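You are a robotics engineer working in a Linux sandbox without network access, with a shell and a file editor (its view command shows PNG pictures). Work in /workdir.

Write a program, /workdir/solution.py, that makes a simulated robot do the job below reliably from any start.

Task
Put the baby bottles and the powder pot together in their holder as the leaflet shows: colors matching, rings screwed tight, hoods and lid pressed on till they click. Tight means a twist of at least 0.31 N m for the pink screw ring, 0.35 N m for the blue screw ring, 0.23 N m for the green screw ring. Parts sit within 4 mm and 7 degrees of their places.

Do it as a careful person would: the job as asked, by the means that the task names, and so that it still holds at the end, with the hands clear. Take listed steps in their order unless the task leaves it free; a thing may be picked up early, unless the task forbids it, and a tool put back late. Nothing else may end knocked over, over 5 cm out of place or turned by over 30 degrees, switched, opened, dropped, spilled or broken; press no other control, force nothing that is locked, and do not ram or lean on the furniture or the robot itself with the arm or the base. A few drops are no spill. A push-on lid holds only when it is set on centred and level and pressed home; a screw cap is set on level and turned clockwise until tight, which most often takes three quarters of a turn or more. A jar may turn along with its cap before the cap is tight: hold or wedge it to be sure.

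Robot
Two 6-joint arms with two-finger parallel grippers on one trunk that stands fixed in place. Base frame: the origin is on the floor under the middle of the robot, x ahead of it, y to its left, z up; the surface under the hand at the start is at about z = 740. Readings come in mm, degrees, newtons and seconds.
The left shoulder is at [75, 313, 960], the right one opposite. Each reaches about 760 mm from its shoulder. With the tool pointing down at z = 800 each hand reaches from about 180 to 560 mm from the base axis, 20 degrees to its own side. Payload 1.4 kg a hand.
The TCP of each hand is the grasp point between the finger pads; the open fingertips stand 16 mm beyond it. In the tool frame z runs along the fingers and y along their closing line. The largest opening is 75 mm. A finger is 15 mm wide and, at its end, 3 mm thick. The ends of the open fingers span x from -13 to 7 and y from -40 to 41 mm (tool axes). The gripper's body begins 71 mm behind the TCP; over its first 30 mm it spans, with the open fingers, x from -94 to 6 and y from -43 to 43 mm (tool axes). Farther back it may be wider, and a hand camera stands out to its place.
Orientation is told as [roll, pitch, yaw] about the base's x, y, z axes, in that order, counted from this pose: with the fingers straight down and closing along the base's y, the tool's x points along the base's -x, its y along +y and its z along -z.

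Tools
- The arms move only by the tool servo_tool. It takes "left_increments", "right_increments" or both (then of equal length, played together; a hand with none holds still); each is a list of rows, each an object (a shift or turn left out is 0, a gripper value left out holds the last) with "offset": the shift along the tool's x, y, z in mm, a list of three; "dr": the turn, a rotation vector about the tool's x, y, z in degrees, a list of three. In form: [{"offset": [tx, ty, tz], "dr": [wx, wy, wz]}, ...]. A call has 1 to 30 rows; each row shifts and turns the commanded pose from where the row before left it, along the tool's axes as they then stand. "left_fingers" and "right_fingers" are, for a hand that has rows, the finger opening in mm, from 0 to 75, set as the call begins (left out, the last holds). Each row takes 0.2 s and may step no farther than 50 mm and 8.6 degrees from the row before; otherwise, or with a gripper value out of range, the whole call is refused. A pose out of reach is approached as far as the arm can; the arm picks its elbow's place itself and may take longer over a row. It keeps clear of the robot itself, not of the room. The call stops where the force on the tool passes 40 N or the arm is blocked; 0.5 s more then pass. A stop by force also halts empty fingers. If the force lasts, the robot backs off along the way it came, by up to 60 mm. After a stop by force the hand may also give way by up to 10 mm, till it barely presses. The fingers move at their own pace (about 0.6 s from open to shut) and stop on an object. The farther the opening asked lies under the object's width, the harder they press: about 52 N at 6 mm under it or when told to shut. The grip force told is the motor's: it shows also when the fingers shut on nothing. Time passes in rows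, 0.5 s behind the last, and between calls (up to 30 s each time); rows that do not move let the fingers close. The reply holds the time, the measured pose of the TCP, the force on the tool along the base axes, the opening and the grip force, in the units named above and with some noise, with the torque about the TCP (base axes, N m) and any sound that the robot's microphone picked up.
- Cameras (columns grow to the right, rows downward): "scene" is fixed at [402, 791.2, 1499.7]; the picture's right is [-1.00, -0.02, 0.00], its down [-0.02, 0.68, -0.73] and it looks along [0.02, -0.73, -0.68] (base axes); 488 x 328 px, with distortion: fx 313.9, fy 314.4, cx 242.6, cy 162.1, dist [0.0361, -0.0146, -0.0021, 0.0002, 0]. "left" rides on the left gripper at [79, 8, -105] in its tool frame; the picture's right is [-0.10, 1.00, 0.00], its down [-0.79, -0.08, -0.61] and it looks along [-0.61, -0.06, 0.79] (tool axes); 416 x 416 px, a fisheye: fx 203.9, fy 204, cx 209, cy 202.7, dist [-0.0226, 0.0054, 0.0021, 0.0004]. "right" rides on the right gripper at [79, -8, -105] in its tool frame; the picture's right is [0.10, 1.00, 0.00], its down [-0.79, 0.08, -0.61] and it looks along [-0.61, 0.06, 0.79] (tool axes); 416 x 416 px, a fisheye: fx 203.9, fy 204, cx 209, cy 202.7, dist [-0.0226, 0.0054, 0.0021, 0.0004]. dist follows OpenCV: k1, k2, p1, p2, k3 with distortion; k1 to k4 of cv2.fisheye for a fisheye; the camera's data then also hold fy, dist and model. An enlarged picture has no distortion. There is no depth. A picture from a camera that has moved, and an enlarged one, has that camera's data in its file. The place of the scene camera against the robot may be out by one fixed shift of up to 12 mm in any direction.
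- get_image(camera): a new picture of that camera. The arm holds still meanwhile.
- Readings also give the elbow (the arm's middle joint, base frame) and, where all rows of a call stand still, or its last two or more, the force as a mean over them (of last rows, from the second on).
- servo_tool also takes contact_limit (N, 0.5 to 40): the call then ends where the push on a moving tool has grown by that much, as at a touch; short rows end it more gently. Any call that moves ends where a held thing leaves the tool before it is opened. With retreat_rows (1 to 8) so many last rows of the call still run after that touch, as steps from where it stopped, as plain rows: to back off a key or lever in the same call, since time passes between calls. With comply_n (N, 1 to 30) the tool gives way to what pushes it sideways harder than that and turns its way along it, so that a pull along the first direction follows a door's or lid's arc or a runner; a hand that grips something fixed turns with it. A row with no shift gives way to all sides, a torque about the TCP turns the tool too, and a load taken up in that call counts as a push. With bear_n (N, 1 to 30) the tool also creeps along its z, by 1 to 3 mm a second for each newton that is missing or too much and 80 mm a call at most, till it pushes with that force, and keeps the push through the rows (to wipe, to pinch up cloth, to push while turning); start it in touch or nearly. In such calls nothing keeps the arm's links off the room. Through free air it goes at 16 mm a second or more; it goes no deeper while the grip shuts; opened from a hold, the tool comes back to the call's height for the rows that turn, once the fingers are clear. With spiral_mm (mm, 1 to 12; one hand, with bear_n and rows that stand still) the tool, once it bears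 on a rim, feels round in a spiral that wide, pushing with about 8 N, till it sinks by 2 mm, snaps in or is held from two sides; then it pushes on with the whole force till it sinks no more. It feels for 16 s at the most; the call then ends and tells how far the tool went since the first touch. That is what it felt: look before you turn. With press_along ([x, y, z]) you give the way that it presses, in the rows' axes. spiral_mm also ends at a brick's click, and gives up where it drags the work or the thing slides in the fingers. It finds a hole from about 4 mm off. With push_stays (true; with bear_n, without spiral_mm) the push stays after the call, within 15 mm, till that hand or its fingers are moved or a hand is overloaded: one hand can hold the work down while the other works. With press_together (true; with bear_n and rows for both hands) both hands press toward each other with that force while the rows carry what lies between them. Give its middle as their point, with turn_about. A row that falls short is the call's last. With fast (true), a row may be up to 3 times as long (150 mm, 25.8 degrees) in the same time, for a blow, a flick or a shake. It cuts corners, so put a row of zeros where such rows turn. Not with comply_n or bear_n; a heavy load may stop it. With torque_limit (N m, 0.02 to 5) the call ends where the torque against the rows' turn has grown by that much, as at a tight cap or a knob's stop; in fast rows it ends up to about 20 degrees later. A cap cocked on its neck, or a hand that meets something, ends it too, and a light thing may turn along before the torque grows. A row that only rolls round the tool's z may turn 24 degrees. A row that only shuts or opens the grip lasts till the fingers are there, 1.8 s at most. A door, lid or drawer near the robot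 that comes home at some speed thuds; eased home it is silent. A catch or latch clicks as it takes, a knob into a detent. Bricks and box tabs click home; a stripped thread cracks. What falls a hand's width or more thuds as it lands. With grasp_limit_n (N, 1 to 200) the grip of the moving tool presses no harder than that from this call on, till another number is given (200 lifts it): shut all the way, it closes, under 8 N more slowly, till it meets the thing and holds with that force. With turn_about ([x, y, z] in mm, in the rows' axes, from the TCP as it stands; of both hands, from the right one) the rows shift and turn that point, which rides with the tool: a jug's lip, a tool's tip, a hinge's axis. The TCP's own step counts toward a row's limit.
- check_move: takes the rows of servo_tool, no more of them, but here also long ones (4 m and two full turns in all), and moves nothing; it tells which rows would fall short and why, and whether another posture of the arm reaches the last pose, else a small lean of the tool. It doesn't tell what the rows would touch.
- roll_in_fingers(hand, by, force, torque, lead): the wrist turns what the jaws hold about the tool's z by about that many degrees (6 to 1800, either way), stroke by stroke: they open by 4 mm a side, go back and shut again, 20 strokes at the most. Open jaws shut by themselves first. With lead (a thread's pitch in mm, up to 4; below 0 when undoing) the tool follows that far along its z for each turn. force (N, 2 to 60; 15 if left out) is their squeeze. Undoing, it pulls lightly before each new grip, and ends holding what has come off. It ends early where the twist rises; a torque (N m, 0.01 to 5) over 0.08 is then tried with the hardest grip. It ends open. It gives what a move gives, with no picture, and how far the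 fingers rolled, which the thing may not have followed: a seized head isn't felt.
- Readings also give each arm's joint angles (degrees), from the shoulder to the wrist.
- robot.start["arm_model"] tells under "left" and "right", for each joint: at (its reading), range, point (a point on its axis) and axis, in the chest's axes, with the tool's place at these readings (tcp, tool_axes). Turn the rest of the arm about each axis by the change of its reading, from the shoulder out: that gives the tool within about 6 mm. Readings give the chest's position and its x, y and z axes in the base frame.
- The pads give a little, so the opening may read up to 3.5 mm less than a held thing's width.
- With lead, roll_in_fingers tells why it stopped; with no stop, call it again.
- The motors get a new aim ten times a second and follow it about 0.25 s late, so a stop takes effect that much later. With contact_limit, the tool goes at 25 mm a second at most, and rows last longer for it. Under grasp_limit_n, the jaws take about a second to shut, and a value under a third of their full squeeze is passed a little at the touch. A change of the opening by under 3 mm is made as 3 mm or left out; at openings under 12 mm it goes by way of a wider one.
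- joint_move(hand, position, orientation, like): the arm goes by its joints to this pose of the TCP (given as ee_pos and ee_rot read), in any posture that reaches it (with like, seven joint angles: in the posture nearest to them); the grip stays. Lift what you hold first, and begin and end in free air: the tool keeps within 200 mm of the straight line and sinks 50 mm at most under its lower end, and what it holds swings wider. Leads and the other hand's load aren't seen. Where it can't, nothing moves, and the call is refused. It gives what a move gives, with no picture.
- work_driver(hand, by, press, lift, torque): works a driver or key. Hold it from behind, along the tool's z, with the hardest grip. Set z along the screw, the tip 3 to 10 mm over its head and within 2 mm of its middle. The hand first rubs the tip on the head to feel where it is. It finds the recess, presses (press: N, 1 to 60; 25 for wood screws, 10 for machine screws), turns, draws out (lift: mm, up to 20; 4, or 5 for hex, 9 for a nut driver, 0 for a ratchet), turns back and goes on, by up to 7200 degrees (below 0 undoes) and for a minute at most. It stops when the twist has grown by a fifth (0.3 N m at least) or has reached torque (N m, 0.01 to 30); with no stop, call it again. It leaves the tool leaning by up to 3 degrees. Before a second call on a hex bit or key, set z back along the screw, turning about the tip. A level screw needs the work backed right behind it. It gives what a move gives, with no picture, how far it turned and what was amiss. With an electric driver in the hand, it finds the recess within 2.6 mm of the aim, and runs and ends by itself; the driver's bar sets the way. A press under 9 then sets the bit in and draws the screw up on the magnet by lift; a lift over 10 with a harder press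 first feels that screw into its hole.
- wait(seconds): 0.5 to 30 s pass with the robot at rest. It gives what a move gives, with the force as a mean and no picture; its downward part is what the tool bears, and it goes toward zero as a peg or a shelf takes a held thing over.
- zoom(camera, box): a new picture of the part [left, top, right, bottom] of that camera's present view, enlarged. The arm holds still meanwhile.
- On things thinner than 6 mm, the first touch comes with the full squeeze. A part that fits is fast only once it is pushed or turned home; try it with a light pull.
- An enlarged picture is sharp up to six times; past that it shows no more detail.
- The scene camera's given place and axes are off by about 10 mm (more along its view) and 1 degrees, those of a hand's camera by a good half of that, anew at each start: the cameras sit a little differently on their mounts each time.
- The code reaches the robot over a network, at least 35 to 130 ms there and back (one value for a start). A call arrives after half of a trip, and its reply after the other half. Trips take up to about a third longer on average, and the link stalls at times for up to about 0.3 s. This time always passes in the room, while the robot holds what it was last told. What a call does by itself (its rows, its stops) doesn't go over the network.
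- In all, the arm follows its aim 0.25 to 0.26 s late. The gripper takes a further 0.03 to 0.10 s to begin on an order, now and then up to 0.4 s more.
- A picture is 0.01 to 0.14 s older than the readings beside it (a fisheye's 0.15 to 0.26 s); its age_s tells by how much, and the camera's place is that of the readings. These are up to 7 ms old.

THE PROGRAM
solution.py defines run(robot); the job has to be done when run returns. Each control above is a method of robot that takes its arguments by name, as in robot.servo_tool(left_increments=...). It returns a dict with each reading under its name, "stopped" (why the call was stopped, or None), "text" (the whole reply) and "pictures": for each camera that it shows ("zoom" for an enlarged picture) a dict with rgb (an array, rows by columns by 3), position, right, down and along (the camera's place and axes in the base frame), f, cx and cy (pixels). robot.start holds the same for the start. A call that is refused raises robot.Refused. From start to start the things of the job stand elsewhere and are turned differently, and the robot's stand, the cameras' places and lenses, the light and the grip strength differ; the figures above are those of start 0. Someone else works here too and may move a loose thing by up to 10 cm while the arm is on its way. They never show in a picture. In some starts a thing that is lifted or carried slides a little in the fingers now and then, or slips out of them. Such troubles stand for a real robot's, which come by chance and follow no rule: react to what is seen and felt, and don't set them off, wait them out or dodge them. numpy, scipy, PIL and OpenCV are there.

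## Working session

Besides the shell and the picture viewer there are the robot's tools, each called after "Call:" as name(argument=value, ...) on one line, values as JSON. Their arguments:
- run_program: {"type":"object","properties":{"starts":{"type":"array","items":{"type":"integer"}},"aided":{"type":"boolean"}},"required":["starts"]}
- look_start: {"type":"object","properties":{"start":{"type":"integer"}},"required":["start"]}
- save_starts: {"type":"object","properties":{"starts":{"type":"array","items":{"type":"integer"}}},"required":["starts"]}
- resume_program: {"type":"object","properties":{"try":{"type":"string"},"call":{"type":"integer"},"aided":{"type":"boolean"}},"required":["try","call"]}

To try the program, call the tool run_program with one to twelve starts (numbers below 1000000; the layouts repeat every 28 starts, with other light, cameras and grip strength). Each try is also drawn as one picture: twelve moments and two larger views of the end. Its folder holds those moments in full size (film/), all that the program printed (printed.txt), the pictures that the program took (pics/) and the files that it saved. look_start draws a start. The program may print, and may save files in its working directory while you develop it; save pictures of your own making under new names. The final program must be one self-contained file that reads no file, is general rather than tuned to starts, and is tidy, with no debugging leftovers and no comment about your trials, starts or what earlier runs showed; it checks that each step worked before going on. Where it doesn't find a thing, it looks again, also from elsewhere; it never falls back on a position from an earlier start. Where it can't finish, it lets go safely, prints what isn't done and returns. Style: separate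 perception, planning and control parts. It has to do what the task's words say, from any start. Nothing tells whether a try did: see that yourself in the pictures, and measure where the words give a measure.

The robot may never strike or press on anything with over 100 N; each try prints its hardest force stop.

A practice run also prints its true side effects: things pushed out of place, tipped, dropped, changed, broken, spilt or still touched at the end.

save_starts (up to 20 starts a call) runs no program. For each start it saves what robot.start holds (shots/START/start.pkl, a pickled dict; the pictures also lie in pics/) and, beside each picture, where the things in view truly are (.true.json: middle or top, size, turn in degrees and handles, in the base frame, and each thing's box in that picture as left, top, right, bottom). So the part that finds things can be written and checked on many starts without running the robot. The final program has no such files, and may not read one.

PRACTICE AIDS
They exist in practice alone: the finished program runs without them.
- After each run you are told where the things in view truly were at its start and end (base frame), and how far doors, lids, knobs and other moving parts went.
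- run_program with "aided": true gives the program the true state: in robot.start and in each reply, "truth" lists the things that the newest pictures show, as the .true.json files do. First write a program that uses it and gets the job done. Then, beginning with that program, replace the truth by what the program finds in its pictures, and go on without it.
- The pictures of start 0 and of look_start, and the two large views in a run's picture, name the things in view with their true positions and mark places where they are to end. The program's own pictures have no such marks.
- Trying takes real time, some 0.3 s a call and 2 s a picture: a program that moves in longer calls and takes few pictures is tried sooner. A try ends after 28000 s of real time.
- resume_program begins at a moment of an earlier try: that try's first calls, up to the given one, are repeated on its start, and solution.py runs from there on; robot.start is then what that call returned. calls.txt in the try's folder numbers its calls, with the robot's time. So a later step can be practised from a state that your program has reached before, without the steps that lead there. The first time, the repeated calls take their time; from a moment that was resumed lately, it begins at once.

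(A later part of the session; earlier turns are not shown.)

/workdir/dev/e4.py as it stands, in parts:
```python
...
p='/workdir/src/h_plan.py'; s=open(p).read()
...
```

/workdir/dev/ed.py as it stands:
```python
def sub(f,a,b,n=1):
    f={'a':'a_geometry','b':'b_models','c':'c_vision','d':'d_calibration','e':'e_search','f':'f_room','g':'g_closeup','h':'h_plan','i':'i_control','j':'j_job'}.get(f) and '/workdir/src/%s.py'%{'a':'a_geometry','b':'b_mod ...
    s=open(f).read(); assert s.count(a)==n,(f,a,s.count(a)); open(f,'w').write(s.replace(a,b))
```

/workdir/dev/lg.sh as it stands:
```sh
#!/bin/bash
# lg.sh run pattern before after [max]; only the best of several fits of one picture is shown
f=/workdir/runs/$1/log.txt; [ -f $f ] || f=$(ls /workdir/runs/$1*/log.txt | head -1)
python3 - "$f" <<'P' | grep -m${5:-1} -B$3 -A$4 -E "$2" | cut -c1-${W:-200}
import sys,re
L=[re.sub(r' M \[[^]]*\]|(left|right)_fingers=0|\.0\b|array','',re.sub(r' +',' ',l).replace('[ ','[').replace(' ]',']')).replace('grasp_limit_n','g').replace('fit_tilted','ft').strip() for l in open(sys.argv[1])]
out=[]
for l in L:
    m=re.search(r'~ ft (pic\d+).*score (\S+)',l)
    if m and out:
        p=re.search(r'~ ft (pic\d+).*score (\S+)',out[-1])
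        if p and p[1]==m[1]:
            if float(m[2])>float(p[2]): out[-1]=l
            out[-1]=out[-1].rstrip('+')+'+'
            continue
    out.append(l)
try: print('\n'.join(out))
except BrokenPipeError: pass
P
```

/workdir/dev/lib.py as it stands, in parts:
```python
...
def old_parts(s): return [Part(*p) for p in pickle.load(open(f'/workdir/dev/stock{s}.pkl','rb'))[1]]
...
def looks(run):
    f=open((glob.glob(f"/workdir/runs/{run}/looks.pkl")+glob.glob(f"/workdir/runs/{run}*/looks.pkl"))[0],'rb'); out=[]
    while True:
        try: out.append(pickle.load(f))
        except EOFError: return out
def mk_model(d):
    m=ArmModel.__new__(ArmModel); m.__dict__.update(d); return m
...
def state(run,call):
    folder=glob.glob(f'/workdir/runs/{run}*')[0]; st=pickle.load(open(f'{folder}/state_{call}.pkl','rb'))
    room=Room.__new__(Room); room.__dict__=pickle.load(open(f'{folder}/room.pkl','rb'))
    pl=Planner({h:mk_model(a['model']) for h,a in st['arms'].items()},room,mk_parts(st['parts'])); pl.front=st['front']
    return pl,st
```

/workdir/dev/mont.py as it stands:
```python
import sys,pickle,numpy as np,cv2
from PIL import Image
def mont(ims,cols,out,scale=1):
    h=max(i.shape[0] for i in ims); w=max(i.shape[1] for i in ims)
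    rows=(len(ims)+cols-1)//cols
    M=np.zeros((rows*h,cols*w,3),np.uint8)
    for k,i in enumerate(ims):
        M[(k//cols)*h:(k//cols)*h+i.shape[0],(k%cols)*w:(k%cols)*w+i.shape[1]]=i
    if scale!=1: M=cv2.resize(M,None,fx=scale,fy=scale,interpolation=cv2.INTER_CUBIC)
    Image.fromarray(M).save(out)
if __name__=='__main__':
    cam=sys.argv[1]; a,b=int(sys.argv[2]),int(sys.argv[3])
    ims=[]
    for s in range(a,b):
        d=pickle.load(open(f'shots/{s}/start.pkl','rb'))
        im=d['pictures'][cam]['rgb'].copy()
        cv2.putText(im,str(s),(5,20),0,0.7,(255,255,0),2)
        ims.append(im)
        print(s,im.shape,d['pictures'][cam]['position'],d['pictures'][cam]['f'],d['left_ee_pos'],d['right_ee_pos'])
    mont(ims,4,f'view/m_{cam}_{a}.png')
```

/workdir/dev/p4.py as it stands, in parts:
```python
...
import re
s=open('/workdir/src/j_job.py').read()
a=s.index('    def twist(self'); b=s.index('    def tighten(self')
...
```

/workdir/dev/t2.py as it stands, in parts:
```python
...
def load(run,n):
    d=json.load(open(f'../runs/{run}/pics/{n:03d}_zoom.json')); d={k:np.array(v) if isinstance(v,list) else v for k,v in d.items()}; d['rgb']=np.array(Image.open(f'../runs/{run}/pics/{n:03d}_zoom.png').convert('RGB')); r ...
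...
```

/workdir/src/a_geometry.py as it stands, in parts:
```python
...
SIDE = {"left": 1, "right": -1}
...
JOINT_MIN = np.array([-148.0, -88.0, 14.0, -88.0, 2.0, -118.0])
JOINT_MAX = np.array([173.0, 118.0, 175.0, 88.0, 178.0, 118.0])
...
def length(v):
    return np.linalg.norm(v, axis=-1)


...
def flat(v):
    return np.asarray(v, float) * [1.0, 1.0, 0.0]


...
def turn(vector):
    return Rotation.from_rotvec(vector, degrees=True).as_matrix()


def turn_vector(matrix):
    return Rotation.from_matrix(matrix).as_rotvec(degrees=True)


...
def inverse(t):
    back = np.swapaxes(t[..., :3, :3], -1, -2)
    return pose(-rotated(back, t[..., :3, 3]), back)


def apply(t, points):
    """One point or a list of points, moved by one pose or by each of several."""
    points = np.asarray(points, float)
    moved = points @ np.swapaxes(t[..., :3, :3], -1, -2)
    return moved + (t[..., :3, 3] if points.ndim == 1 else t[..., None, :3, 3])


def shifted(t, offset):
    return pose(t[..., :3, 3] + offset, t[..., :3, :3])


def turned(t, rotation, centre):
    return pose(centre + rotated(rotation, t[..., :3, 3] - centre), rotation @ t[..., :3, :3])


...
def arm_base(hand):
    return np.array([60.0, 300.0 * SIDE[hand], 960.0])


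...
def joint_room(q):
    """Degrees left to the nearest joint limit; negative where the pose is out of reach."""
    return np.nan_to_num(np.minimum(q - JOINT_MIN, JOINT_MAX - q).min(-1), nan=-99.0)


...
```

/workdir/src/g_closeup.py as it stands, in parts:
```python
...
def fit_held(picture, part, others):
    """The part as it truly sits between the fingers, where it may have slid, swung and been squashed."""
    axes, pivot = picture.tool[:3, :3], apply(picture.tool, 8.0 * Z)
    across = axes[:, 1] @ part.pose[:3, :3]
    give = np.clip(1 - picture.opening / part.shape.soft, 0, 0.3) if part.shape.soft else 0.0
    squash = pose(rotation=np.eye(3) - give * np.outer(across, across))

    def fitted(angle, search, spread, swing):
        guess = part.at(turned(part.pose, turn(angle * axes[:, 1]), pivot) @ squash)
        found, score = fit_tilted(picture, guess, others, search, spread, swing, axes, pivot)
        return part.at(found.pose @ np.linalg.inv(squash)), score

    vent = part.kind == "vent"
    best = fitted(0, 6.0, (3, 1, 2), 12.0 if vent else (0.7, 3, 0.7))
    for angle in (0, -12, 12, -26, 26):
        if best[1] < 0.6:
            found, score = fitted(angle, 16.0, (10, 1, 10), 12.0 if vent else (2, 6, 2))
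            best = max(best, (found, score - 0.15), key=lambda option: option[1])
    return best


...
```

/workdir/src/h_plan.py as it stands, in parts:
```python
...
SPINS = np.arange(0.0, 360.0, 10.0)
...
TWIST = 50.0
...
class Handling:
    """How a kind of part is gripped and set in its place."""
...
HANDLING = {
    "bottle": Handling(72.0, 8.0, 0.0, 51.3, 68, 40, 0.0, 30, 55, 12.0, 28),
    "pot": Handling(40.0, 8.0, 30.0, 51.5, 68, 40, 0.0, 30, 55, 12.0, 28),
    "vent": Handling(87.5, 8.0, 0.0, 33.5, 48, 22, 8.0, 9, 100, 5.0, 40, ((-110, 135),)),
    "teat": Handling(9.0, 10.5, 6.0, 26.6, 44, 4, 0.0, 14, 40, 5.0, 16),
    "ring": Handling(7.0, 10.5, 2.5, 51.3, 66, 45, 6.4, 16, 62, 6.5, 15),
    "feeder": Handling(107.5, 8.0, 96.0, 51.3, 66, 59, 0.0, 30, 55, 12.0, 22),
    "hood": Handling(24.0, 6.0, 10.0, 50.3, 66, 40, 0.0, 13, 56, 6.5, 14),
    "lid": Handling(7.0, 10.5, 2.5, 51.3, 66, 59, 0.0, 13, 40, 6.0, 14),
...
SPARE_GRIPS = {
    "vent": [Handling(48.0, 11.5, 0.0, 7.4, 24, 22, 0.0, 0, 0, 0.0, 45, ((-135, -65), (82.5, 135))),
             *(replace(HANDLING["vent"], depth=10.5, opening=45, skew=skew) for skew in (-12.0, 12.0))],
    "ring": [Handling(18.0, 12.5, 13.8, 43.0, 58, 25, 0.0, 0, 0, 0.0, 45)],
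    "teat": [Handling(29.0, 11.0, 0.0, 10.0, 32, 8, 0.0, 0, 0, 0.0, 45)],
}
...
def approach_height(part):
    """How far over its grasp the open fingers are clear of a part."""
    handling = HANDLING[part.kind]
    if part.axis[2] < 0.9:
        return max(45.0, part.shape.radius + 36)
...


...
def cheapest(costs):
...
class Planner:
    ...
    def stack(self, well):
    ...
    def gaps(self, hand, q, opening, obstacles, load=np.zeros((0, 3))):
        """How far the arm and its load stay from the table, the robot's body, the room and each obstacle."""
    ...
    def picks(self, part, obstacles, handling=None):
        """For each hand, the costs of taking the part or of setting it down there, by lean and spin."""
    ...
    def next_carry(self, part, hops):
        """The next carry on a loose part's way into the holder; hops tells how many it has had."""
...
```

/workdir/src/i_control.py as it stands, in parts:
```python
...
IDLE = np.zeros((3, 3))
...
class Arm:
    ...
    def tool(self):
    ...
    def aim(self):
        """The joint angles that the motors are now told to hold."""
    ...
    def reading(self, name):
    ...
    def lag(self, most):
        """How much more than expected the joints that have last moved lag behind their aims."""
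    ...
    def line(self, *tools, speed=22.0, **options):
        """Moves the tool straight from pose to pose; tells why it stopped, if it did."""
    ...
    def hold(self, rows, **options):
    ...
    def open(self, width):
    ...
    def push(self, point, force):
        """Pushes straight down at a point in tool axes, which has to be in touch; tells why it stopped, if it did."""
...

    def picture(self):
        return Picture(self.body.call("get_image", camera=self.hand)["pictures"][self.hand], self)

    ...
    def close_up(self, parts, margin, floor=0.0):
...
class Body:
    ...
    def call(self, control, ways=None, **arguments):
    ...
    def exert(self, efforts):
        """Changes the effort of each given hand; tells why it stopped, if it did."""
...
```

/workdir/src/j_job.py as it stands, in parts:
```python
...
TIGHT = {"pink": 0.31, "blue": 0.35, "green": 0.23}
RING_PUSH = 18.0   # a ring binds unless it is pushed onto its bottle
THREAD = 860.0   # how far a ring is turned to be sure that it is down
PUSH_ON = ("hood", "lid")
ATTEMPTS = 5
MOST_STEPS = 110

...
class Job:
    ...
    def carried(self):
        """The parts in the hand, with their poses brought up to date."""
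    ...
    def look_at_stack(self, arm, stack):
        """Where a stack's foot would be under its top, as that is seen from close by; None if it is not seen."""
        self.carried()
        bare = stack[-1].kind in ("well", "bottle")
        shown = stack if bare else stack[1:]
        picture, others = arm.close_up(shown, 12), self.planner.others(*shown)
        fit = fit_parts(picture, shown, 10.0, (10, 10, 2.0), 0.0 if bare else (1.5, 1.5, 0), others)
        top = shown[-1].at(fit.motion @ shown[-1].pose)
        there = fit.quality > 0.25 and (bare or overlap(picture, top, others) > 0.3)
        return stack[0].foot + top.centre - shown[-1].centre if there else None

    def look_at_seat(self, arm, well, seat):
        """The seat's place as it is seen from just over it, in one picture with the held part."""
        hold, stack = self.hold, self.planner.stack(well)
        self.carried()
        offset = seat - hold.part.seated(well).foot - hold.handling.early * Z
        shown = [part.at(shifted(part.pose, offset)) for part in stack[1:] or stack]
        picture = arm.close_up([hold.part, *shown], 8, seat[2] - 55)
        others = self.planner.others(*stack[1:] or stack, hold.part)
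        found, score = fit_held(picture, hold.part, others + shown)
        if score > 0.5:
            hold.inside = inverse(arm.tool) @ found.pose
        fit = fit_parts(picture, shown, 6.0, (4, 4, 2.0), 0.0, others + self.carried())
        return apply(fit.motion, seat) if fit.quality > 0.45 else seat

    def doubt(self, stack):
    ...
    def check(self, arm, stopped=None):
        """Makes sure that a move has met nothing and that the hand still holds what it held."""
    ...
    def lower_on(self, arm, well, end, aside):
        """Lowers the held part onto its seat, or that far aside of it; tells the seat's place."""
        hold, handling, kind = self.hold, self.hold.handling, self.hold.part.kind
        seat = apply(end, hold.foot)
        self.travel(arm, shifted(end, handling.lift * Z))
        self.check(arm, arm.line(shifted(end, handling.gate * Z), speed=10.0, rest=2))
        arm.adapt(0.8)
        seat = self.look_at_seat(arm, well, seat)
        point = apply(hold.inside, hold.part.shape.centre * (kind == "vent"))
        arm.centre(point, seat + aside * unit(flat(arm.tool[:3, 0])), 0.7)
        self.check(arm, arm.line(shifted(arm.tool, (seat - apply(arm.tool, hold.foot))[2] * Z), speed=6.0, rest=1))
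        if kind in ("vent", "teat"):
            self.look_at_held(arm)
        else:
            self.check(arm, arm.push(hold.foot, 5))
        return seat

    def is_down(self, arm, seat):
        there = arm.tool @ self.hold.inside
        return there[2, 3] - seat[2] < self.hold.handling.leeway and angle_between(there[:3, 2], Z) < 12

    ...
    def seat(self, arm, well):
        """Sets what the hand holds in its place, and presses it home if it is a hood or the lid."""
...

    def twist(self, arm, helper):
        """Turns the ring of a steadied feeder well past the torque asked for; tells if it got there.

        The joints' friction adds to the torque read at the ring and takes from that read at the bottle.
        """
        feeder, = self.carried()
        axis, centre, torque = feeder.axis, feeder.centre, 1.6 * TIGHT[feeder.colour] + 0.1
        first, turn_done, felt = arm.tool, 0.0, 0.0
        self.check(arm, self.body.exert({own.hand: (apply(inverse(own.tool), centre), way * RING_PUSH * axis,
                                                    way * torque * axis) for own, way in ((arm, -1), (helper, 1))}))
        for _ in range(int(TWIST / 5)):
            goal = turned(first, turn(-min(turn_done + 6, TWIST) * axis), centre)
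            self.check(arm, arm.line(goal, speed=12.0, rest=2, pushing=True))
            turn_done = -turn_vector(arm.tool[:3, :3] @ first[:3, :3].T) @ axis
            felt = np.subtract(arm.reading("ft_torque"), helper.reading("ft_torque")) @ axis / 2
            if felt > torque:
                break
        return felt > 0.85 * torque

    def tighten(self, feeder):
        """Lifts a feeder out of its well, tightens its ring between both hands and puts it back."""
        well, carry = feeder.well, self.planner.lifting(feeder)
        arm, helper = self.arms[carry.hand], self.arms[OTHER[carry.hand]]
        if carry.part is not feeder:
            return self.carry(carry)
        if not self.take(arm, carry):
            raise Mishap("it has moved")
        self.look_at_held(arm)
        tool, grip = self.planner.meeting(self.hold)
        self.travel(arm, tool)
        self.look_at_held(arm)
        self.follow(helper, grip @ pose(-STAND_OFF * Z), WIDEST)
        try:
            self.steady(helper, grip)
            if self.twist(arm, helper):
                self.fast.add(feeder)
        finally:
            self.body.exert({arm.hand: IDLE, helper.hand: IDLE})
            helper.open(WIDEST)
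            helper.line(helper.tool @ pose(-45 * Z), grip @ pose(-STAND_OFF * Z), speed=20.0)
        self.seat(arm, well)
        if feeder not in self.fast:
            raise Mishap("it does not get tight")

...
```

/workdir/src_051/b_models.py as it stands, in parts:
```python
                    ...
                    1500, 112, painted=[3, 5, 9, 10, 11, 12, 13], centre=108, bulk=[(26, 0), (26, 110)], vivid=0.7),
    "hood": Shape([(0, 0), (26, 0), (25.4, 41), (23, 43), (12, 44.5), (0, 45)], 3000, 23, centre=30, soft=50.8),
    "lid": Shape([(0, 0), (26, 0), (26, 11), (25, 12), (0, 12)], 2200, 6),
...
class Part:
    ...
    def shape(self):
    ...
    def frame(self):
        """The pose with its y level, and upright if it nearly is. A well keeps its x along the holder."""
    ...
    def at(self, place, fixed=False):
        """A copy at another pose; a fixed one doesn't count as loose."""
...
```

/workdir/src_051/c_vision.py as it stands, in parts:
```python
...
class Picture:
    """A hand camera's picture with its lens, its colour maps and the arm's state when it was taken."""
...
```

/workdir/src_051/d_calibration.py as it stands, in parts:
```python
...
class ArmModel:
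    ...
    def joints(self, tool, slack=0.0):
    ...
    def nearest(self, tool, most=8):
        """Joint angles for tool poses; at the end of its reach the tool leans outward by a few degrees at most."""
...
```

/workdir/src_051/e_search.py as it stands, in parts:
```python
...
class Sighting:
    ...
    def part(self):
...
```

```bash
cd /workdir/dev; cat > e1.py <<'E'
from ed import sub
# twist
s=open('/workdir/src/j_job.py').read()
a=s.index('    def twist(self'); b=s.index('    def tighten(self')
s=s[:a]+'''    def twist(self, arm, helper):
        """Turns the ring of a steadied feeder well past the torque asked for; tells if it got there.

        The joints' friction adds to the torque read at the ring and takes from that read at the bottle.
        """
        feeder, = self.carried()
        axis, centre, tight = feeder.axis, feeder.centre, TIGHT[feeder.colour]
        efforts = {own.hand: (apply(inverse(own.tool), centre), way * RING_PUSH * axis, way * (2 * tight + 0.1) * axis)
                   for own, way in ((arm, -1), (helper, 1))}
        firsts, turns, idle, most = (arm.tool, helper.tool), np.zeros(2), 0.0, 0.0
        self.check(arm, self.body.exert(efforts))
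        for _ in range(int(TWIST / 4)):
            step = np.clip(idle + SQUEEZE + 2 - np.ptp(turns), 3, 6)
            goal = turned(firsts[0], turn(-min(turns[0] + step, TWIST) * axis), centre)
            self.check(arm, arm.line(goal, speed=12.0, rest=2, pushing=True))
            turns = np.array([turn_vector(first[:3, :3] @ own.tool[:3, :3].T) @ axis
                              for own, first in zip((arm, helper), firsts)])
            felt = np.subtract(arm.reading("ft_torque"), helper.reading("ft_torque")) @ axis / 2
            most = max(most, felt)
            idle = np.ptp(turns) if most < 0.2 else idle
            if np.ptp(turns) - idle > SQUEEZE + 7 * (most < 1.5 * tight + 0.1) or felt > 1.1:
                break
        return most > 1.35 * tight + 0.08

'''+s[b:]
open('/workdir/src/j_job.py','w').write(s)
sub('j','''THREAD = 860.0   # how far a ring is turned to be sure that it is down
''','''THREAD = 860.0   # how far a ring is turned to be sure that it is down
SQUEEZE = 19.0   # how far it is then turned against the steadied bottle, with the teat's rim giving way
''')
sub('g','np.clip(1 - picture.opening / part.shape.soft, 0, 0.3)','np.clip(1 - (picture.opening + 0.8) / part.shape.soft, 0, 0.3)')
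sub('b','soft=50.8','soft=51.4')
sub('h','Handling(9.0, 10.5, 6.0, 26.6, 44, 4, 0.0, 14, 40, 5.0, 16)','Handling(9.0, 10.5, 6.0, 26.6, 44, 4, 0.0, 14, 40, 6.2, 16)')
sub('h','Handling(24.0, 6.0, 10.0, 50.3, 66, 40, 0.0, 13, 56, 6.5, 14)','Handling(24.0, 6.0, 10.0, 50.3, 66, 40, 0.0, 13, 56, 7.5, 14)')
sub('j','''        bare = stack[-1].kind in ("well", "bottle")
        shown = stack if bare else stack[1:]
''','''        bare = stack[-1].kind in BARE
        shown = stack if bare else stack[1:]
''')
sub('j','''        shown = [part.at(shifted(part.pose, offset)) for part in stack[1:] or stack]
        picture = arm.close_up([hold.part, *shown], 8, seat[2] - 55)
        others = self.planner.others(*stack[1:] or stack, hold.part)
''','''        stack = stack if stack[-1].kind in BARE else stack[1:]
        shown = [part.at(shifted(part.pose, offset)) for part in stack]
        picture = arm.close_up([hold.part, *shown], 8, seat[2] - 55)
        others = self.planner.others(*stack, hold.part)
''')
sub('j','''        return apply(fit.motion, seat) if fit.quality > 0.45 else seat
''','''        shift = apply(fit.motion, seat) - seat
        return seat + shift * (fit.quality > 0.45 and length(flat(shift)) < 7 and abs(shift[2]) < 5)
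''')
sub('j','''PUSH_ON = ("hood", "lid")
''','''PUSH_ON = ("hood", "lid")
BARE = ("well", "bottle", "pot")   # tops that are best located together with their well
''')
sub('j','''            self.check(arm, arm.push(hold.foot, 5))
        return seat
''','''            self.check(arm, arm.push(hold.foot, 5))
            if not self.is_down(arm, seat):
                arm.feel_round()
                self.check(arm)
        return seat
''')
sub('i','''    def picture(self):
        return Picture(self.body.call("get_image"''','''    def feel_round(self):
        """Lets the tool, which bears on a rim, seek the opening in a spiral."""
        self.hold(4, bear_n=8, press_along=(-self.tool[2, :3]).tolist(), spiral_mm=4)
        self.command = None

    def picture(self):
        return Picture(self.body.call("get_image"''')
E
PYTHONPATH=. python3 e1.py; sed -n 285,298p ../runs/052_start4/calls.txt | cut -c1-250; W=220 ./lg.sh 052_start4 "does not get to it" 9 1 2>/dev/null
```

```text
285 535.6 s servo_tool
286 536.4 s joint_move
287 539.7 s servo_tool
288 539.8 s get_image
289 540.1 s zoom
290 541.0 s joint_move
291 543.5 s servo_tool
292 544.3 s joint_move
293 546.7 s servo_tool
294 547.6 s joint_move
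295 549.6 s servo_tool
296 550.4 s joint_move
297 552.1 s servo_tool
298 553.2 s joint_move
524.9 #280 look_at_held -> None inside [61.9 -1.8 72.4] axis [-71. 2. -70.]
524.9 #280 lower_on -> [477.9 -69.9 787.5]
524.9 #280 is_down True
524.9 #280 lowered [0.2 -1. -0.1]
529.2 #282 inspect L teal vent@[475.7 -66.9 862.5]/0 [477.9 -69.9 779.5]
529.2 #283 ~ ft pic113 teal vent@[474.7 -65.6 869.6]/1 d[-3.2 4.3 2.5] score 0.89 [vent tube [479, -66, 825] yaw -22 tilt 0 z[775, 875]]
529.2 #283 === step, cpu 145
529.2 #283 take R Carry(right teal vent@[601.8 -578.8 757.1]/81 lean 43 -> seat [473. -227. 862.] lean -38 cost 3.1)
539.7 #289 ~ judge pic115 Sight 0.85 teal vent@[600.7 -576.1 761.5]/82 d[-1.2 2.7 4.3] [vent tube [642, -580, 752] yaw -95 tilt 81 z[724, 779]]
549.6 #295 MISHAP the hand does not get to it
549.6 #295 let_go
```

```bash
cd /workdir/dev; cat > t1.py <<'E'
from lib import *
L=looks('052_start4')
for call,n in ((283,114),):
    pl,st=state('052_start4',call)
    part=[p for p in pl.parts if p.kind=='vent' and p.loose and p.centre[1]<-500][0]
    c=pl.next_carry(part,0); print(c.hand,c.lean)
    hover=shifted(part.frame@c.grasp,approach_height(part)*Z)
    m=pl.models[c.hand]; qw=m.nearest(hover); print('want',qw,'low',m.nearest(part.frame@c.grasp))
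    print(st['arms'][c.hand]['droop'],st['arms'][c.hand]['trail'])
for n in range(113,126):
    x=L[n]; print(n,x['hand'],x['q'],x['slack'],mk_model(x['model']).tool(x['q'],x['slack'])[:3,3])
print(JOINT_MIN,JOINT_MAX)
E
OMP_NUM_THREADS=1 python3 t1.py; sed -n 1,215p ../src/a_geometry.py | grep -n -A28 "^def inverse_kin"
```

```text
right -37.5
want [-30.7   59.36  60.85  20.27  72.42 -19.  ] low [-30.74  64.68  63.17  12.64  72.39 -19.03]
[-0.03  0.96 -4.75  2.61  0.07 -0.06] [0.22 0.68 0.93 0.72 0.44 0.37]
113 left [ 35.04  37.58  61.8   41.11  57.3  -38.7 ] [ 1.    1.   -1.    1.    0.62 -1.  ] [475.36 -60.71 981.68]
114 right [-30.88  60.12  55.41  23.31  72.64 -19.11] [ 1.  1. -1. -1. -1. -1.] [ 604.98 -588.99  836.74]
115 right [-30.88  60.12  55.41  23.31  72.64 -19.11] [ 1.  1. -1. -1. -1. -1.] [ 604.98 -588.99  836.74]
116 right [-26.49  66.78  37.7   41.42  86.11 -23.58] [ 1.  1. -1.  1.  1. -1.] [ 603.46 -581.84  841.24]
117 right [-26.49  66.78  37.7   41.42  86.11 -23.58] [ 1.  1. -1.  1.  1. -1.] [ 603.46 -581.84  841.24]
118 right [-33.83  57.05  69.89   4.88  62.7   -9.4 ] [-1. -1.  1. -1. -1.  1.] [ 603.16 -581.02  823.8 ]
119 right [-33.83  57.05  69.89   4.88  62.7   -9.4 ] [-1. -1.  1. -1. -1.  1.] [ 603.16 -581.02  823.8 ]
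120 right [-30.59  59.5   55.62  24.11  73.09 -18.71] [ 1.  1. -1.  1.  1. -1.] [ 604.24 -585.69  840.13]
121 right [-30.59  59.5   55.62  24.11  73.09 -18.71] [ 1.  1. -1.  1.  1. -1.] [ 604.24 -585.69  840.13]
122 right [-26.17  70.02  30.3   47.59  87.38 -23.29] [ 1.  1. -1.  1.  1. -1.] [ 600.8  -580.63  842.26]
123 right [-26.17  70.02  30.3   47.59  87.38 -23.29] [ 1.  1. -1.  1.  1. -1.] [ 600.8  -580.63  842.26]
124 right [-8.61 32.9  77.69 73.59 37.12 87.12] [ 1. -1.  1.  1. -1.  1.] [ 472.85 -203.05 1014.74]
125 right [-8.61 32.9  77.69 73.59 37.12 87.12] [ 1. -1.  1.  1. -1.  1.] [ 472.85 -203.05 1014.74]
[-148.  -88.   14.  -88.    2. -118.] [173. 118. 175.  88. 178. 118.]
168:def inverse_kinematics(hand, t):
169-    """Joint angles for one or many tool poses; NaN where the arm is too short."""
170-    s, r = SIDE[hand], t[..., :3, :3]
171-    wrist = t[..., :3, 3] - r @ WRIST_TO_TCP - arm_base(hand)
172-    azimuth = heading(wrist)
173-    local = about(2, -azimuth) @ r
174-    pitch = np.degrees(np.arctan2(local[..., 0, 2], local[..., 2, 2])) % 360
175-    swing = np.degrees(np.arcsin(np.clip(local[..., 1, 2], -1, 1)))
176-    roll = heading((about(0, -swing) @ about(1, 180 - pitch) @ local @ DOWN)[..., 0])
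177-    out = length(wrist[..., :2]) - 20.0 - WRIST_LINK * np.sin(np.radians(pitch))
178-    up = wrist[..., 2] - WRIST_LINK * np.cos(np.radians(pitch))
179-    fore = length(FOREARM)
180-    cosine = (out ** 2 + up ** 2 - UPPER_ARM ** 2 - fore ** 2) / (2 * UPPER_ARM * fore)
181-    bend = np.arccos(np.where(np.abs(cosine) <= 1, cosine, np.nan))
182-    q2 = np.degrees(np.arctan2(out, up) - np.arctan2(fore * np.sin(bend), UPPER_ARM + fore * cosine))
183-    q3 = np.degrees(bend + np.arctan2(FOREARM[2], FOREARM[0]))
184-    return np.stack([-s * azimuth, q2, q3, pitch - q2 - q3, 90 + s * swing, s * roll], -1)
185-
186-
187-def joint_room(q):
188-    """Degrees left to the nearest joint limit; negative where the pose is out of reach."""
189-    return np.nan_to_num(np.minimum(q - JOINT_MIN, JOINT_MAX - q).min(-1), nan=-99.0)
190-
191-
192-def jacobian(hand, q, point=None):
193-    """Shift of a point on the tool and turn of the tool, per degree of each joint."""
194-    tool, origins, axes = arm_chain(hand, q)
195-    point = tool[:3, 3] if point is None else point
196-    return np.vstack([np.radians(1.0) * np.cross(axes, point - origins).T, axes.T])
```

```bash
cd /workdir/dev; cat > dr.py <<'E'
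import pickle,glob,sys,re,numpy as np
np.set_printoptions(precision=1,suppress=True,linewidth=200)
A=[]
for run in sorted(glob.glob(f'/workdir/runs/{sys.argv[1]}')):
    for f in sorted(glob.glob(run+'/state_*.pkl'),key=lambda f:int(re.findall(r'\d+',f)[-1])):
        st=pickle.load(open(f,'rb'))
        for h in st['arms']: A.append(st['arms'][h]['droop'])
        if len(sys.argv)>2 : print(f.split('/')[-1],*[st['arms'][h]['droop'] for h in ('left','right')],st['arms']['right']['q'])
A=np.array(A); print(len(A)); 
for p in (0,1,5,50,95,99,100): print(p,np.percentile(A,p,axis=0))
E
python3 dr.py '052_start4' v | head -16; python3 dr.py '05[0-2]*'; python3 dr.py '049*'
```

```text
state_39.pkl [-0.  -0.2  0.1  0.1 -0.   0. ] [-0.  -0.1  0.1  0.  -0.   0.1] [-10.5  -8.2 107.7  72.4  91.4 -60.9]
state_62.pkl [ 0.  -0.1  0.   0.1 -0.   0.1] [-0.2 -0.4  0.2 -0.2  0.   0.1] [  3.6  44.2  73.5  63.4  90.5 -44.6]
state_86.pkl [ 0.  -0.1  0.   0.1 -0.   0.1] [-0.  -0.   0.1 -0.3  0.   0. ] [ 9.5 25.5 93.9 36.7 89.4  1.7]
state_114.pkl [ 0.1  0.6 -1.4  0.7  0.1 -0.1] [-0.   0.1  0.  -0.3 -0.   0.1] [-42.4   3.3  97.1  80.4  90.9  -5.7]
state_119.pkl [-0.1  0.1 -1.5  0.7  0.1  0.2] [-0.   0.1  0.  -0.3 -0.   0.1] [-42.4   3.2  97.1  80.4  90.9  -5.7]
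state_175.pkl [-0.   0.1 -0.6  0.2 -0.   0.1] [ 0.1 -0.  -0.1  0.  -0.1  0. ] [ 24.2  15.9 121.2  -2.8 104.   15.4]
state_198.pkl [-0.   0.1 -0.6  0.2 -0.   0.1] [ 0.   0.2 -0.6  0.4  0.1 -0.1] [ 10.2  13.7  99.1  31.7  55.6 -36.6]
state_205.pkl [-0.  -1.2  1.2 -0.5 -0.1 -0.4] [ 0.   0.2 -0.6  0.3  0.  -0.1] [-42.    3.9  95.6  80.7  90.9  -5.2]
state_258.pkl [-0.  -0.2  0.1 -0.  -0.  -0.1] [-0.   1.  -4.7  2.6  0.1 -0.1] [43.7 54.1 60.3 69.5 88.6  5.6]
state_283.pkl [-0.1  0.3 -0.7  0.1 -0.1  0.3] [-0.   1.  -4.7  2.6  0.1 -0.1] [-41.9   4.7  92.4  83.2  90.8  -5.3]
state_297.pkl [-0.1  0.3 -0.5  0.  -0.1  0.3] [-0.   1.  -4.7  2.6  0.1 -0.1] [-30.8  60.2  54.1  22.9  72.7 -18.1]
state_309.pkl [-0.1  0.3 -0.5  0.  -0.1  0.3] [-0.   1.  -4.7  2.6  0.1 -0.1] [-26.6  70.6  29.1  46.   86.2 -23.5]
state_321.pkl [-0.1  0.3 -0.5  0.  -0.1  0.3] [-0.   1.  -4.7  2.6  0.1 -0.1] [-33.8  57.7  66.2   4.6  61.7  -8.9]
state_333.pkl [-0.1  0.3 -0.5  0.  -0.1  0.3] [-0.   1.  -4.7  2.6  0.1 -0.1] [-30.5  61.8  50.2  27.3  73.5 -18.6]
state_356.pkl [-0.1  0.3 -0.5  0.  -0.1  0.3] [ 0.1 -0.3  0.2 -0.1 -0.1  0.1] [-12.5  34.5  82.3  68.3  38.9  83.7]
state_381.pkl [-0.1  0.3 -0.5  0.  -0.1  0.3] [ 0.1  0.7 -1.6  1.  -0.1 -0. ] [ 29.6  49.2  41.7  77.   85.2 -28.1]
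184
0 [-0.2 -1.9 -4.7 -2.7 -0.5 -0.4]
1 [-0.2 -0.9 -4.7 -0.8 -0.3 -0.2]
5 [-0.1 -0.4 -1.5 -0.4 -0.2 -0.2]
50 [ 0.   0.  -0.2  0.  -0.   0. ]
95 [0.2 0.6 0.4 0.7 0.1 0.3]
99 [0.3 1.  1.2 2.6 0.1 0.3]
100 [0.3 1.4 3.6 2.6 0.2 0.4]
586
0 [-0.5 -1.5 -2.5 -1.5 -1.6 -0.3]
1 [-0.2 -0.7 -1.2 -0.6 -0.2 -0.2]
5 [-0.1 -0.4 -1.2 -0.3 -0.1 -0.1]
50 [ 0.  -0.  -0.2  0.   0.  -0. ]
95 [0.2 0.2 0.4 0.6 0.1 0.2]
99 [0.2 0.3 0.8 0.6 0.2 0.2]
100 [0.4 0.9 2.6 1.5 0.5 0.4]
```

```bash
cd /workdir/dev; W=200 ./lg.sh 052_start4 "#205 === step" 0 60 2>/dev/null | grep -v "~ overlap" | head -52
```

```text
373.3 #205 === step, cpu 113
373.3 #205 look_round
419.6 #238 ~ review pic93 moved ['pink ring [-21. 14. -11.]'] gone []
419.6 #238 take R Carry(right teal vent@[555.8 -105.9 761.3]/80 lean -5 -> rest [343. -16. 757.] lean -4 cost 5)
453.9 #242 ~ judge pic103 Sight 0.95 teal vent@[557.1 -105.6 761.9]/81 d[1.3 0.3 0.6] [vent tube [564, -143, 752] yaw 174 tilt 81 z[720, 784]]
465.4 #248 centre [-3. 0.3 -2.1] -> [1. 0.6 3.] 3
468.4 #249 . r 6 g=22  T[557.2 -106. 765.6] yaw -89 lean -4 F [-0.08, 0.09, -0.05] w 33.1
470.1 #250 take -> True
470.1 #250 relay R teal vent@[343. -15.6 757.]/81
478.7 #253 look_at_held R
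478.7 #254 ~ ft pic105 teal vent@[349.3 -10.1 814.7]/82 d[0.6 0.7 1.5] score 0.62 [vent tube [385, 14, 805] yaw -54 tilt 82 z[774, 835]]
478.7 #254 look_at_held -> None inside [-88.1 1. 8.3] axis [100. -1. -7.]
485 #258 === step, cpu 141
485 #258 take L Carry(left teal vent@[349.2 -7.2 757.2]/82 lean -37 -> seat [473. -68. 862.] lean 45 cost 3.1)
497.2 #264 ~ judge pic107 Sight 0.82 teal vent@[361.1 -0.5 759.6]/81 d[11.9 6.7 2.4] [vent tube [395, 24, 752] yaw -54 tilt 81 z[720, 783]]
502 #266 centre [0.2 0.8 -0.9] -> [0.2 0.8 -0.9] 0
505.1 #267 . l 6 g=22  T[358.5 -6.8 766.2] yaw -138 lean -36 F [0.02, 0.73, 0.82] w 33.1
506.7 #268 take -> True
506.7 #268 seat L pink well@[475.7 -66.9 768.]/0
506.7 #268 sight_seat L pink well@[475.7 -66.9 768.]/0
511.8 #270 look_at_held L
511.8 #271 ~ ft pic109 teal vent@[473.1 -70.7 976.5]/1 d[0.1 -2.7 -0.5] score 0.70 [vent tube [477, -73, 933] yaw -28 tilt 1 z[883, 984]]
511.8 #271 look_at_held -> None inside [61.7 -1.9 72.7] axis [-71. 2. -70.]
511.8 #272 ~ fit_parts pic110 ['well', 'bottle'] Fit q0.67 s0.77 d[-0.9 -1.7 1.8]
511.8 #272 sight_seat -> T[473.9 -60.3 879.8] yaw -85 lean 45
511.8 #272 lower_on L pink well@[475.7 -66.9 768.]/0 T[473.9 -60.3 879.8] yaw -85 lean 45 0.00
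517 #275 ~ ft pic111 teal vent@[474.4 -68.3 886.5]/0 d[0. -0.1 -0.] score 0.58 [vent tube [475, -67, 844] yaw -23 tilt 0 z[794, 894]]+
517 #275 ~ fit_parts pic111 ['bottle'] Fit q0.67 s0.82 d[3.1 -1.4 2.8]
517 #275 GATE pic111 vent prior [474.82, -68.54, 784.76] d [3.1 -1.4 2.8]
523 #278 centre [3.5 -1.3 -98.9] -> [0.6 -0.4 -100.6] 3
524.9 #279 look_at_held L
524.9 #280 ~ ft pic112 teal vent@[476.4 -70. 874.9]/1 d[0.1 0.8 0.2] score 0.53 [vent tube [478, -68, 833] yaw -23 tilt 1 z[782, 883]]+
524.9 #280 look_at_held -> None inside [61.9 -1.8 72.4] axis [-71. 2. -70.]
524.9 #280 lower_on -> [477.9 -69.9 787.5]
524.9 #280 is_down True
524.9 #280 lowered [0.2 -1. -0.1]
529.2 #282 inspect L teal vent@[475.7 -66.9 862.5]/0 [477.9 -69.9 779.5]
529.2 #283 ~ ft pic113 teal vent@[474.7 -65.6 869.6]/1 d[-3.2 4.3 2.5] score 0.89 [vent tube [479, -66, 825] yaw -22 tilt 0 z[775, 875]]
529.2 #283 === step, cpu 145
529.2 #283 take R Carry(right teal vent@[601.8 -578.8 757.1]/81 lean 43 -> seat [473. -227. 862.] lean -38 cost 3.1)
539.7 #289 ~ judge pic115 Sight 0.85 teal vent@[600.7 -576.1 761.5]/82 d[-1.2 2.7 4.3] [vent tube [642, -580, 752] yaw -95 tilt 81 z[724, 779]]
549.6 #295 MISHAP the hand does not get to it
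549.6 #295 let_go
552.1 #297 === step, cpu 146
552.1 #297 take R Carry(right teal vent@[600.7 -576.1 761.5]/82 lean 31 -> seat [473. -227. 862.] lean -50 cost 3.7)
555 #301 ~ judge pic117 Sight 0.91 teal vent@[600.9 -577.1 761.4]/82 d[0.3 -0.9 -0.] [vent tube [642, -580, 752] yaw -95 tilt 81 z[724, 779]]
564.9 #307 MISHAP the hand does not get to it
564.9 #307 let_go
567.4 #309 === step, cpu 146
567.4 #309 take R Carry(right teal vent@[600.9 -577.1 761.4]/82 lean 53 -> seat [473. -227. 862.] lean -28 cost 4)
593.3 #313 ~ judge pic119 Sight 0.97 teal vent@[600.5 -576.9 762.2]/83 d[-0.4 0.1 0.7] [vent tube [642, -580, 752] yaw -95 tilt 81 z[724, 779]]
603.1 #319 MISHAP the hand does not get to it
```

```bash
cd /workdir/dev; cat > e2.py <<'E'
from ed import sub
sub('i','''        """How much more than expected the joints that have last moved lag behind their aims."""
        surprise = np.clip(self.aim - self.q - self.droop - self.trail * self.way, -most, most)
        return surprise * (self.way != 0) * (self.effort is IDLE)
''','''        """How much more than expected the joints that have last moved lag behind their aims.

        That tells nothing under an effort, or with the elbow nearly straight.
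        """
        surprise = np.clip(self.aim - self.q - self.droop - self.trail * self.way, -most, most)
        return surprise * (self.way != 0) * (self.effort is IDLE and self.aim[2] > 22)
''')
sub('i','''            self.droop = self.droop + self.lag(most)
''','''            self.droop = np.clip(self.droop + self.lag(most), -2.2, 2.2)
''')
sub('i','''> 3.5 and not pushing:
                arm.command = None
''','''> 3.5 and not pushing:
                arm.command, arm.droop = None, arm.droop / 2
''')
E
PYTHONPATH=. python3 e2.py; cat pl.py; ls ../runs | grep 049; for s in 5 7 11 12; do echo == $s; cut -c1-150 ../runs/049_start$s/printed.txt | head -16; done
```

```text
from lib import *
def setup(s):
    arms,pics=load_survey(s,cal=True); P=old_parts(s); f=f'/workdir/dev/room{s}.pkl'
    if os.path.exists(f):
        room=Room.__new__(Room); room.__dict__=pickle.load(open(f,'rb')); room.forget(P)
    else:
        room=Room(pics,P); pickle.dump(room.__dict__|{'distances':None},open(f,'wb'))
    for p in P:
        if p.kind=='vent' and p.centre[2]<757.3: p.pose=shifted(p.pose,(757.3-p.centre[2])*Z)
    return Planner({h:a.model for h,a in arms.items()},room,P)
def lean_of(T): return np.degrees(np.arctan2(-T[2,0],-T[2,2]))*-1*-1
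def simulate(s,verbose=False):
    t0=time.time(); pl=setup(s); log=[]; n=[0]; Q={h:pl.models[h].joints(pose([230,470*SIDE[h],1000],tool_rotation(0,0))) for h in SIDE}
    def do(c,tag):
        p=c.part; H=c.handling; m=pl.models[c.hand]; T=p.frame@c.grasp; n[0]+=1
        load=pl.wells if p.kind=='well' else [p]
        a=m.joints(shifted(T,approach_height(p)*Z)); b=m.joints(shifted(c.end,(H.lift if c.goal.well else approach_height(c.goal))*Z))
        pl.route(c.hand,Q[c.hand],a,H.opening,pl.parts,np.zeros((0,3)))
        pl.route(c.hand,a,b,H.width,pl.others(*load),apply(inverse(T),np.vstack([x.skin for x in load]))); Q[c.hand]=b
        ln=lambda T:np.degrees(np.arcsin(-T[2,0]))
        log.append('%s%s:%s%s(%d,%d|%.0f)'%(tag,c.hand[0].upper(),p.colour[0],p.kind+'*'*(H is not HANDLING[p.kind]),ln(T),ln(c.end),c.cost)+('' if c.goal.well else '>%d,%d'%tuple(c.goal.centre[:2])))
        M=c.goal.pose@inverse(p.pose)
        for x in load: x.pose=M@x.pose
        p.well=c.goal.well
    try:
        for _ in range(12):
            c=pl.holder_carry()
            if not c: break
            do(c,'h')
        for _ in range(12):
            c=pl.rescue()
            if not c: break
            do(c,'r')
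        for kind in STEPS:
            while True:
                left=[p for p in pl.parts if p.kind==kind and p.loose]
                if not left: break
                p=min(left,key=lambda p:strain(p.centre).min()); hops=0
                while p.loose:
                    log.append('?'+p.name); c=pl.next_carry(p,hops); log.pop(); do(c,''); hops+=c.part is p
                    if n[0]>60: raise Mishap('loop')
                if kind=='ring':
                    h,st=pl.stroke(p); log.append('[%s %d@%d]'%(h[0],10*len(st)-10,np.degrees(np.arcsin(-st[0][2,0]))))
                    w=p.well; fd=Part('feeder',p.colour,pose()).seated(w); pl.parts[:]=pl.others(*pl.stack(w)[1:])+[fd]; pl.stacks[p.colour]=('feeder','hood')
                    c=pl.lifting(fd); log.append('[lift %s %s %d|%.0f]'%(c.hand[0],c.part.kind,np.degrees(np.arcsin(-c.end[2,0])),c.cost))
        res='ok'
    except Mishap as e: res='FAIL '+str(e)+' '+' '.join(log[-2:])
    print(s,res,n[0],'carries %.0fs'%(time.time()-t0),' '.join(l for l in log if verbose or 'well' in l or l[0]=='['),flush=True)
    return pl
if __name__=='__main__':
    for s in map(int,sys.argv[2:]): simulate(s,sys.argv[1]=='v')
049_start1
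049_start11
049_start12
049_start20
049_start3
049_start4
049_start5
049_start7
== 5
teal vent: there is no way to take it
teal vent: there is no way to take it
teal vent: there is no way to take it
teal vent: there is no way to take it
teal vent: there is no way to take it
teal vent: there is no way to take it
teal vent: there is no way to take it
teal vent: there is no way to take it
Not done: yellow lid, pink hood, green hood, blue hood, blue ring, green ring, pink ring, amber teat, amber teat, amber teat, teal vent
time 447 calls 241 cpu 134
== 7
blue bottle: it slipped out of the fingers
green bottle: it slipped out of the fingers
pink bottle: it is not where it was seen before
pink bottle: it does not go into its place
pink bottle: it slipped out of the fingers
pink bottle: there is no way to take it
pink bottle: there is no way to take it
Not done: green hood, yellow lid, pink ring, pink hood, blue hood, blue ring, amber teat, green ring, teal vent, amber teat, amber teat, pink bottle
time 3207 calls 2177 cpu 582
== 11
holder: it is not where it was seen before
holder: the left arm was stopped
teal vent: the blue bottle is not where it was seen before
teal vent: the fingers did not get hold of it
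blue ring: there is no way to take it
blue ring: there is no way to take it
blue ring: there is no way to take it
Not done: green hood, yellow lid, pink hood, blue hood, blue ring
time 1422 calls 727 cpu 301
== 12
teal vent: the fingers did not get hold of it
teal vent: the right arm was stopped
amber teat: it does not go into its place
green ring: it does not sit right
green ring: the amber teat is not where it was seen before
put away: the left arm was stopped
Not done: green hood, green ring, green bottle
time 1527 calls 856 cpu 234
```

```bash
cd /workdir/dev; ls ../runs/049_start5 | tr '\n' ' '; cat > t2.py <<'E'
from lib import *
import re
def last_state(run,k=-1):
    c=sorted(int(re.findall(r'\d+',f)[-1]) for f in glob.glob(f'/workdir/runs/{run}/state_*.pkl'))[k]; return state(run,c)
if __name__=='__main__':
  pl,st=last_state(sys.argv[1])
  for p in pl.parts:
    s=''
    if p.loose:
        for H in [HANDLING[p.kind]]+SPARE_GRIPS.get(p.kind,[]):
            s+=' %.1f/%.1f'%(cheapest(pl.picks(p,pl.others(p),H)),cheapest(pl.picks(p,[],H)))
    print(p.name,p.centre.round(),p.axis.round(2),'r',[int(length(flat(p.centre-arm_base(h)))) for h in SIDE],s)
E
OMP_NUM_THREADS=1 python3 t2.py 049_start5; python3 - <<'E'
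import json
for c in ('scene',):
    for t in json.load(open(f'/workdir/shots/5/pics/000_{c}.true.json'))['things']: print(t['name'],t['centre'],t['yaw'],t['tilt'])
E
```

```text
calls.txt film film.png log.txt looks.pkl pics printed.txt room.pkl solution.py state_118.pkl state_141.pkl state_166.pkl state_194.pkl state_218.pkl state_239.pkl state_39.pkl state_58.pkl state_77.pkl state_95.pkl pink well [369. -96. 768.] [-0. -0.  1.] r [502, 370] 
blue well [368. -16. 768.] [-0. -0.  1.] r [441, 419] 
green well [368.  64. 768.] [-0. -0.  1.] r [387, 476] 
yellow well [367. 144. 768.] [-0. -0.  1.] r [344, 539] 
yellow lid [368. 359. 746.] [0. 0. 1.] r [313, 727]  0.0/0.0
pink hood [506. 291. 770.] [0. 0. 1.] r [445, 739]  0.0/0.0
green hood [367. 274. 770.] [0. 0. 1.] r [307, 650]  0.0/0.0
blue hood [579. 190. 770.] [0. 0. 1.] r [530, 714]  0.1/0.1
blue ring [ 541. -487.  755.] [0. 0. 1.] r [922, 516]  0.1/0.1 0.1/0.1
green ring [ 521. -227.  755.] [-0.  0.  1.] r [699, 466]  0.0/0.0 0.0/0.0
teal vent [369. -96. 863.] [0. 0. 1.] r [502, 370] 
teal vent [368.  64. 862.] [0. 0. 1.] r [387, 476] 
pink ring [ 565. -298.  755.] [0. 0. 1.] r [782, 505]  0.1/0.1 0.1/0.1
amber teat [ 389. -318.  748.] [0. 0. 1.] r [700, 329]  0.0/0.0 0.0/0.0
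amber teat [ 480. -344.  748.] [0. 0. 1.] r [769, 422]  0.0/0.0 0.0/0.0
amber teat [ 467. -475.  748.] [0. 0. 1.] r [875, 442]  0.0/0.0 0.0/0.0
pink bottle [369. -96. 828.] [0. 0. 1.] r [502, 370] 
green bottle [368.  64. 828.] [0. 0. 1.] r [387, 476] 
teal vent [ 739. -257.  757.] [ 0.76 -0.63  0.16] r [878, 680]  inf/inf inf/inf inf/inf inf/inf
blue bottle [368. -16. 828.] [0. 0. 1.] r [441, 419] 
cream pot [367. 144. 798.] [0. 0. 1.] r [344, 539] 
bottle holder [511.0, -120.0, 757.0] -177.0 0
pink baby bottle [519.0, 4.0, 796.0] -1.0 0
vent tube [349.0, -209.0, 752.0] 58.0 81
rubber teat [479.0, -347.0, 758.0] 172.0 0
blue baby bottle [520.0, 93.0, 796.0] -89.0 0
vent tube [549.0, -396.0, 752.0] -171.0 81
rubber teat [465.0, -479.0, 758.0] 12.0 0
green baby bottle [422.0, 8.0, 796.0] -7.0 0
vent tube [711.0, -237.0, 752.0] -124.0 81
rubber teat [388.0, -321.0, 758.0] -6.0 0
milk powder pot [593.0, 40.0, 770.0] -103.0 0
pink screw ring [564.0, -301.0, 751.0] 175.0 0
pink bottle hood [381.0, 130.0, 762.0] -149.0 0
blue screw ring [539.0, -490.0, 751.0] -24.0 0
blue bottle hood [580.0, 188.0, 762.0] -68.0 0
green screw ring [516.0, -226.0, 751.0] -85.0 0
```

```bash
cd /workdir/dev; OMP_NUM_THREADS=1 python3 pl.py v 5 | cut -c1-700; cat > t3.py <<'E'
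from t2 import *
pl,st=last_state('049_start5')
v=[p for p in pl.parts if p.kind=='vent' and p.loose][0]
print([ (p.centre.round(),p.axis.round(2)) for p in old_parts(5) if p.kind=='vent'])
print(v.foot, v.centre)
for H in [HANDLING['vent']]+SPARE_GRIPS['vent']:
    tools=v.frame@H.grasps; m=pl.models['right']; q=m.joints(tools); high=m.nearest(shifted(tools,approach_height(v)*Z))
    room=np.minimum(joint_room(q),joint_room(high)); ok=(room>2.5)&(np.minimum(q[...,2],high[...,2])>21)
    print('reach',ok.sum(),'level',(ok&(np.abs(tools[...,2,1])<0.65)).sum())
    ok&=(np.abs(tools[...,2,1])<0.65)
    if ok.any():
        g=pl.gaps('right',q[ok],H.opening,[]); i=np.argsort(-g.min(0))[:5]
        print(g[:,i].T, [(H.lean[a],SPINS[b]) for a,b in np.argwhere(ok)[i]], q[ok][i])
E
OMP_NUM_THREADS=1 python3 t3.py
```

```text
5 ok 21 carries 65s hL:phood(0,0|2)>499,292 hL:gbottle(5,5|0)>433,424 hR:gwell(12,12|0)>367,60 L:cpot(27,27|4) L:gbottle(0,0|0) L:bbottle(10,10|0) L:pbottle(20,20|1) R:tvent(-23,57|4) R:tvent(38,-37|3) R:tvent*(35,41|6)>367,-455 R:tvent(-36,45|3) R:ateat(5,5|1) R:ateat(12,12|1) R:ateat(5,5|1) R:gring(12,12|1) [l 180@5] [lift l feeder 0|0] R:pring(2,2|0) [r 180@5] [lift r feeder 2|0] R:bring(12,12|1) [r 180@5] [lift r feeder 5|0] L:ylid(0,0|1) L:phood(-10,-10|2) L:ghood(2,2|0) L:bhood(12,12|1)
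[(array([ 545., -356.,  758.]), array([-0.17,  0.96,  0.24])), (array([ 380., -224.,  758.]), array([ 0.86, -0.49,  0.16])), (array([ 737., -256.,  758.]), array([ 0.79, -0.61,  0.08]))]
[ 672.58 -202.04  743.12] [ 739.23 -257.02  756.95]Traceback (most recent call last):
  File "/workdir/dev/t3.py", line 7, in <module>
    tools=v.frame@H.grasps; m=pl.models['right']; q=m.joints(tools); high=m.nearest(shifted(tools,approach_height(v)*Z))
                                                                          ~~~~~~~~~^^^^^^^^^^^^^^^^^^^^^^^^^^^^^^^^^^^^^
  File "/workdir/src/d_calibration.py", line 103, in nearest
    leaning = self.joints(turned(tool, turn(lean * sideways), tcp))
                                       ~~~~^^^^^^^^^^^^^^^^^
  File "/workdir/src/a_geometry.py", line 86, in turn
    return Rotation.from_rotvec(vector, degrees=True).as_matrix()
           ~~~~~~~~~~~~~~~~~~~~^^^^^^^^^^^^^^^^^^^^^^
  File "scipy/spatial/transform/_rotation.pyx", line 1280, in scipy.spatial.transform._rotation.Rotation.from_rotvec
ValueError: Expected `rot_vec` to have shape (3,) or (N, 3), got (99, 36, 3)
```

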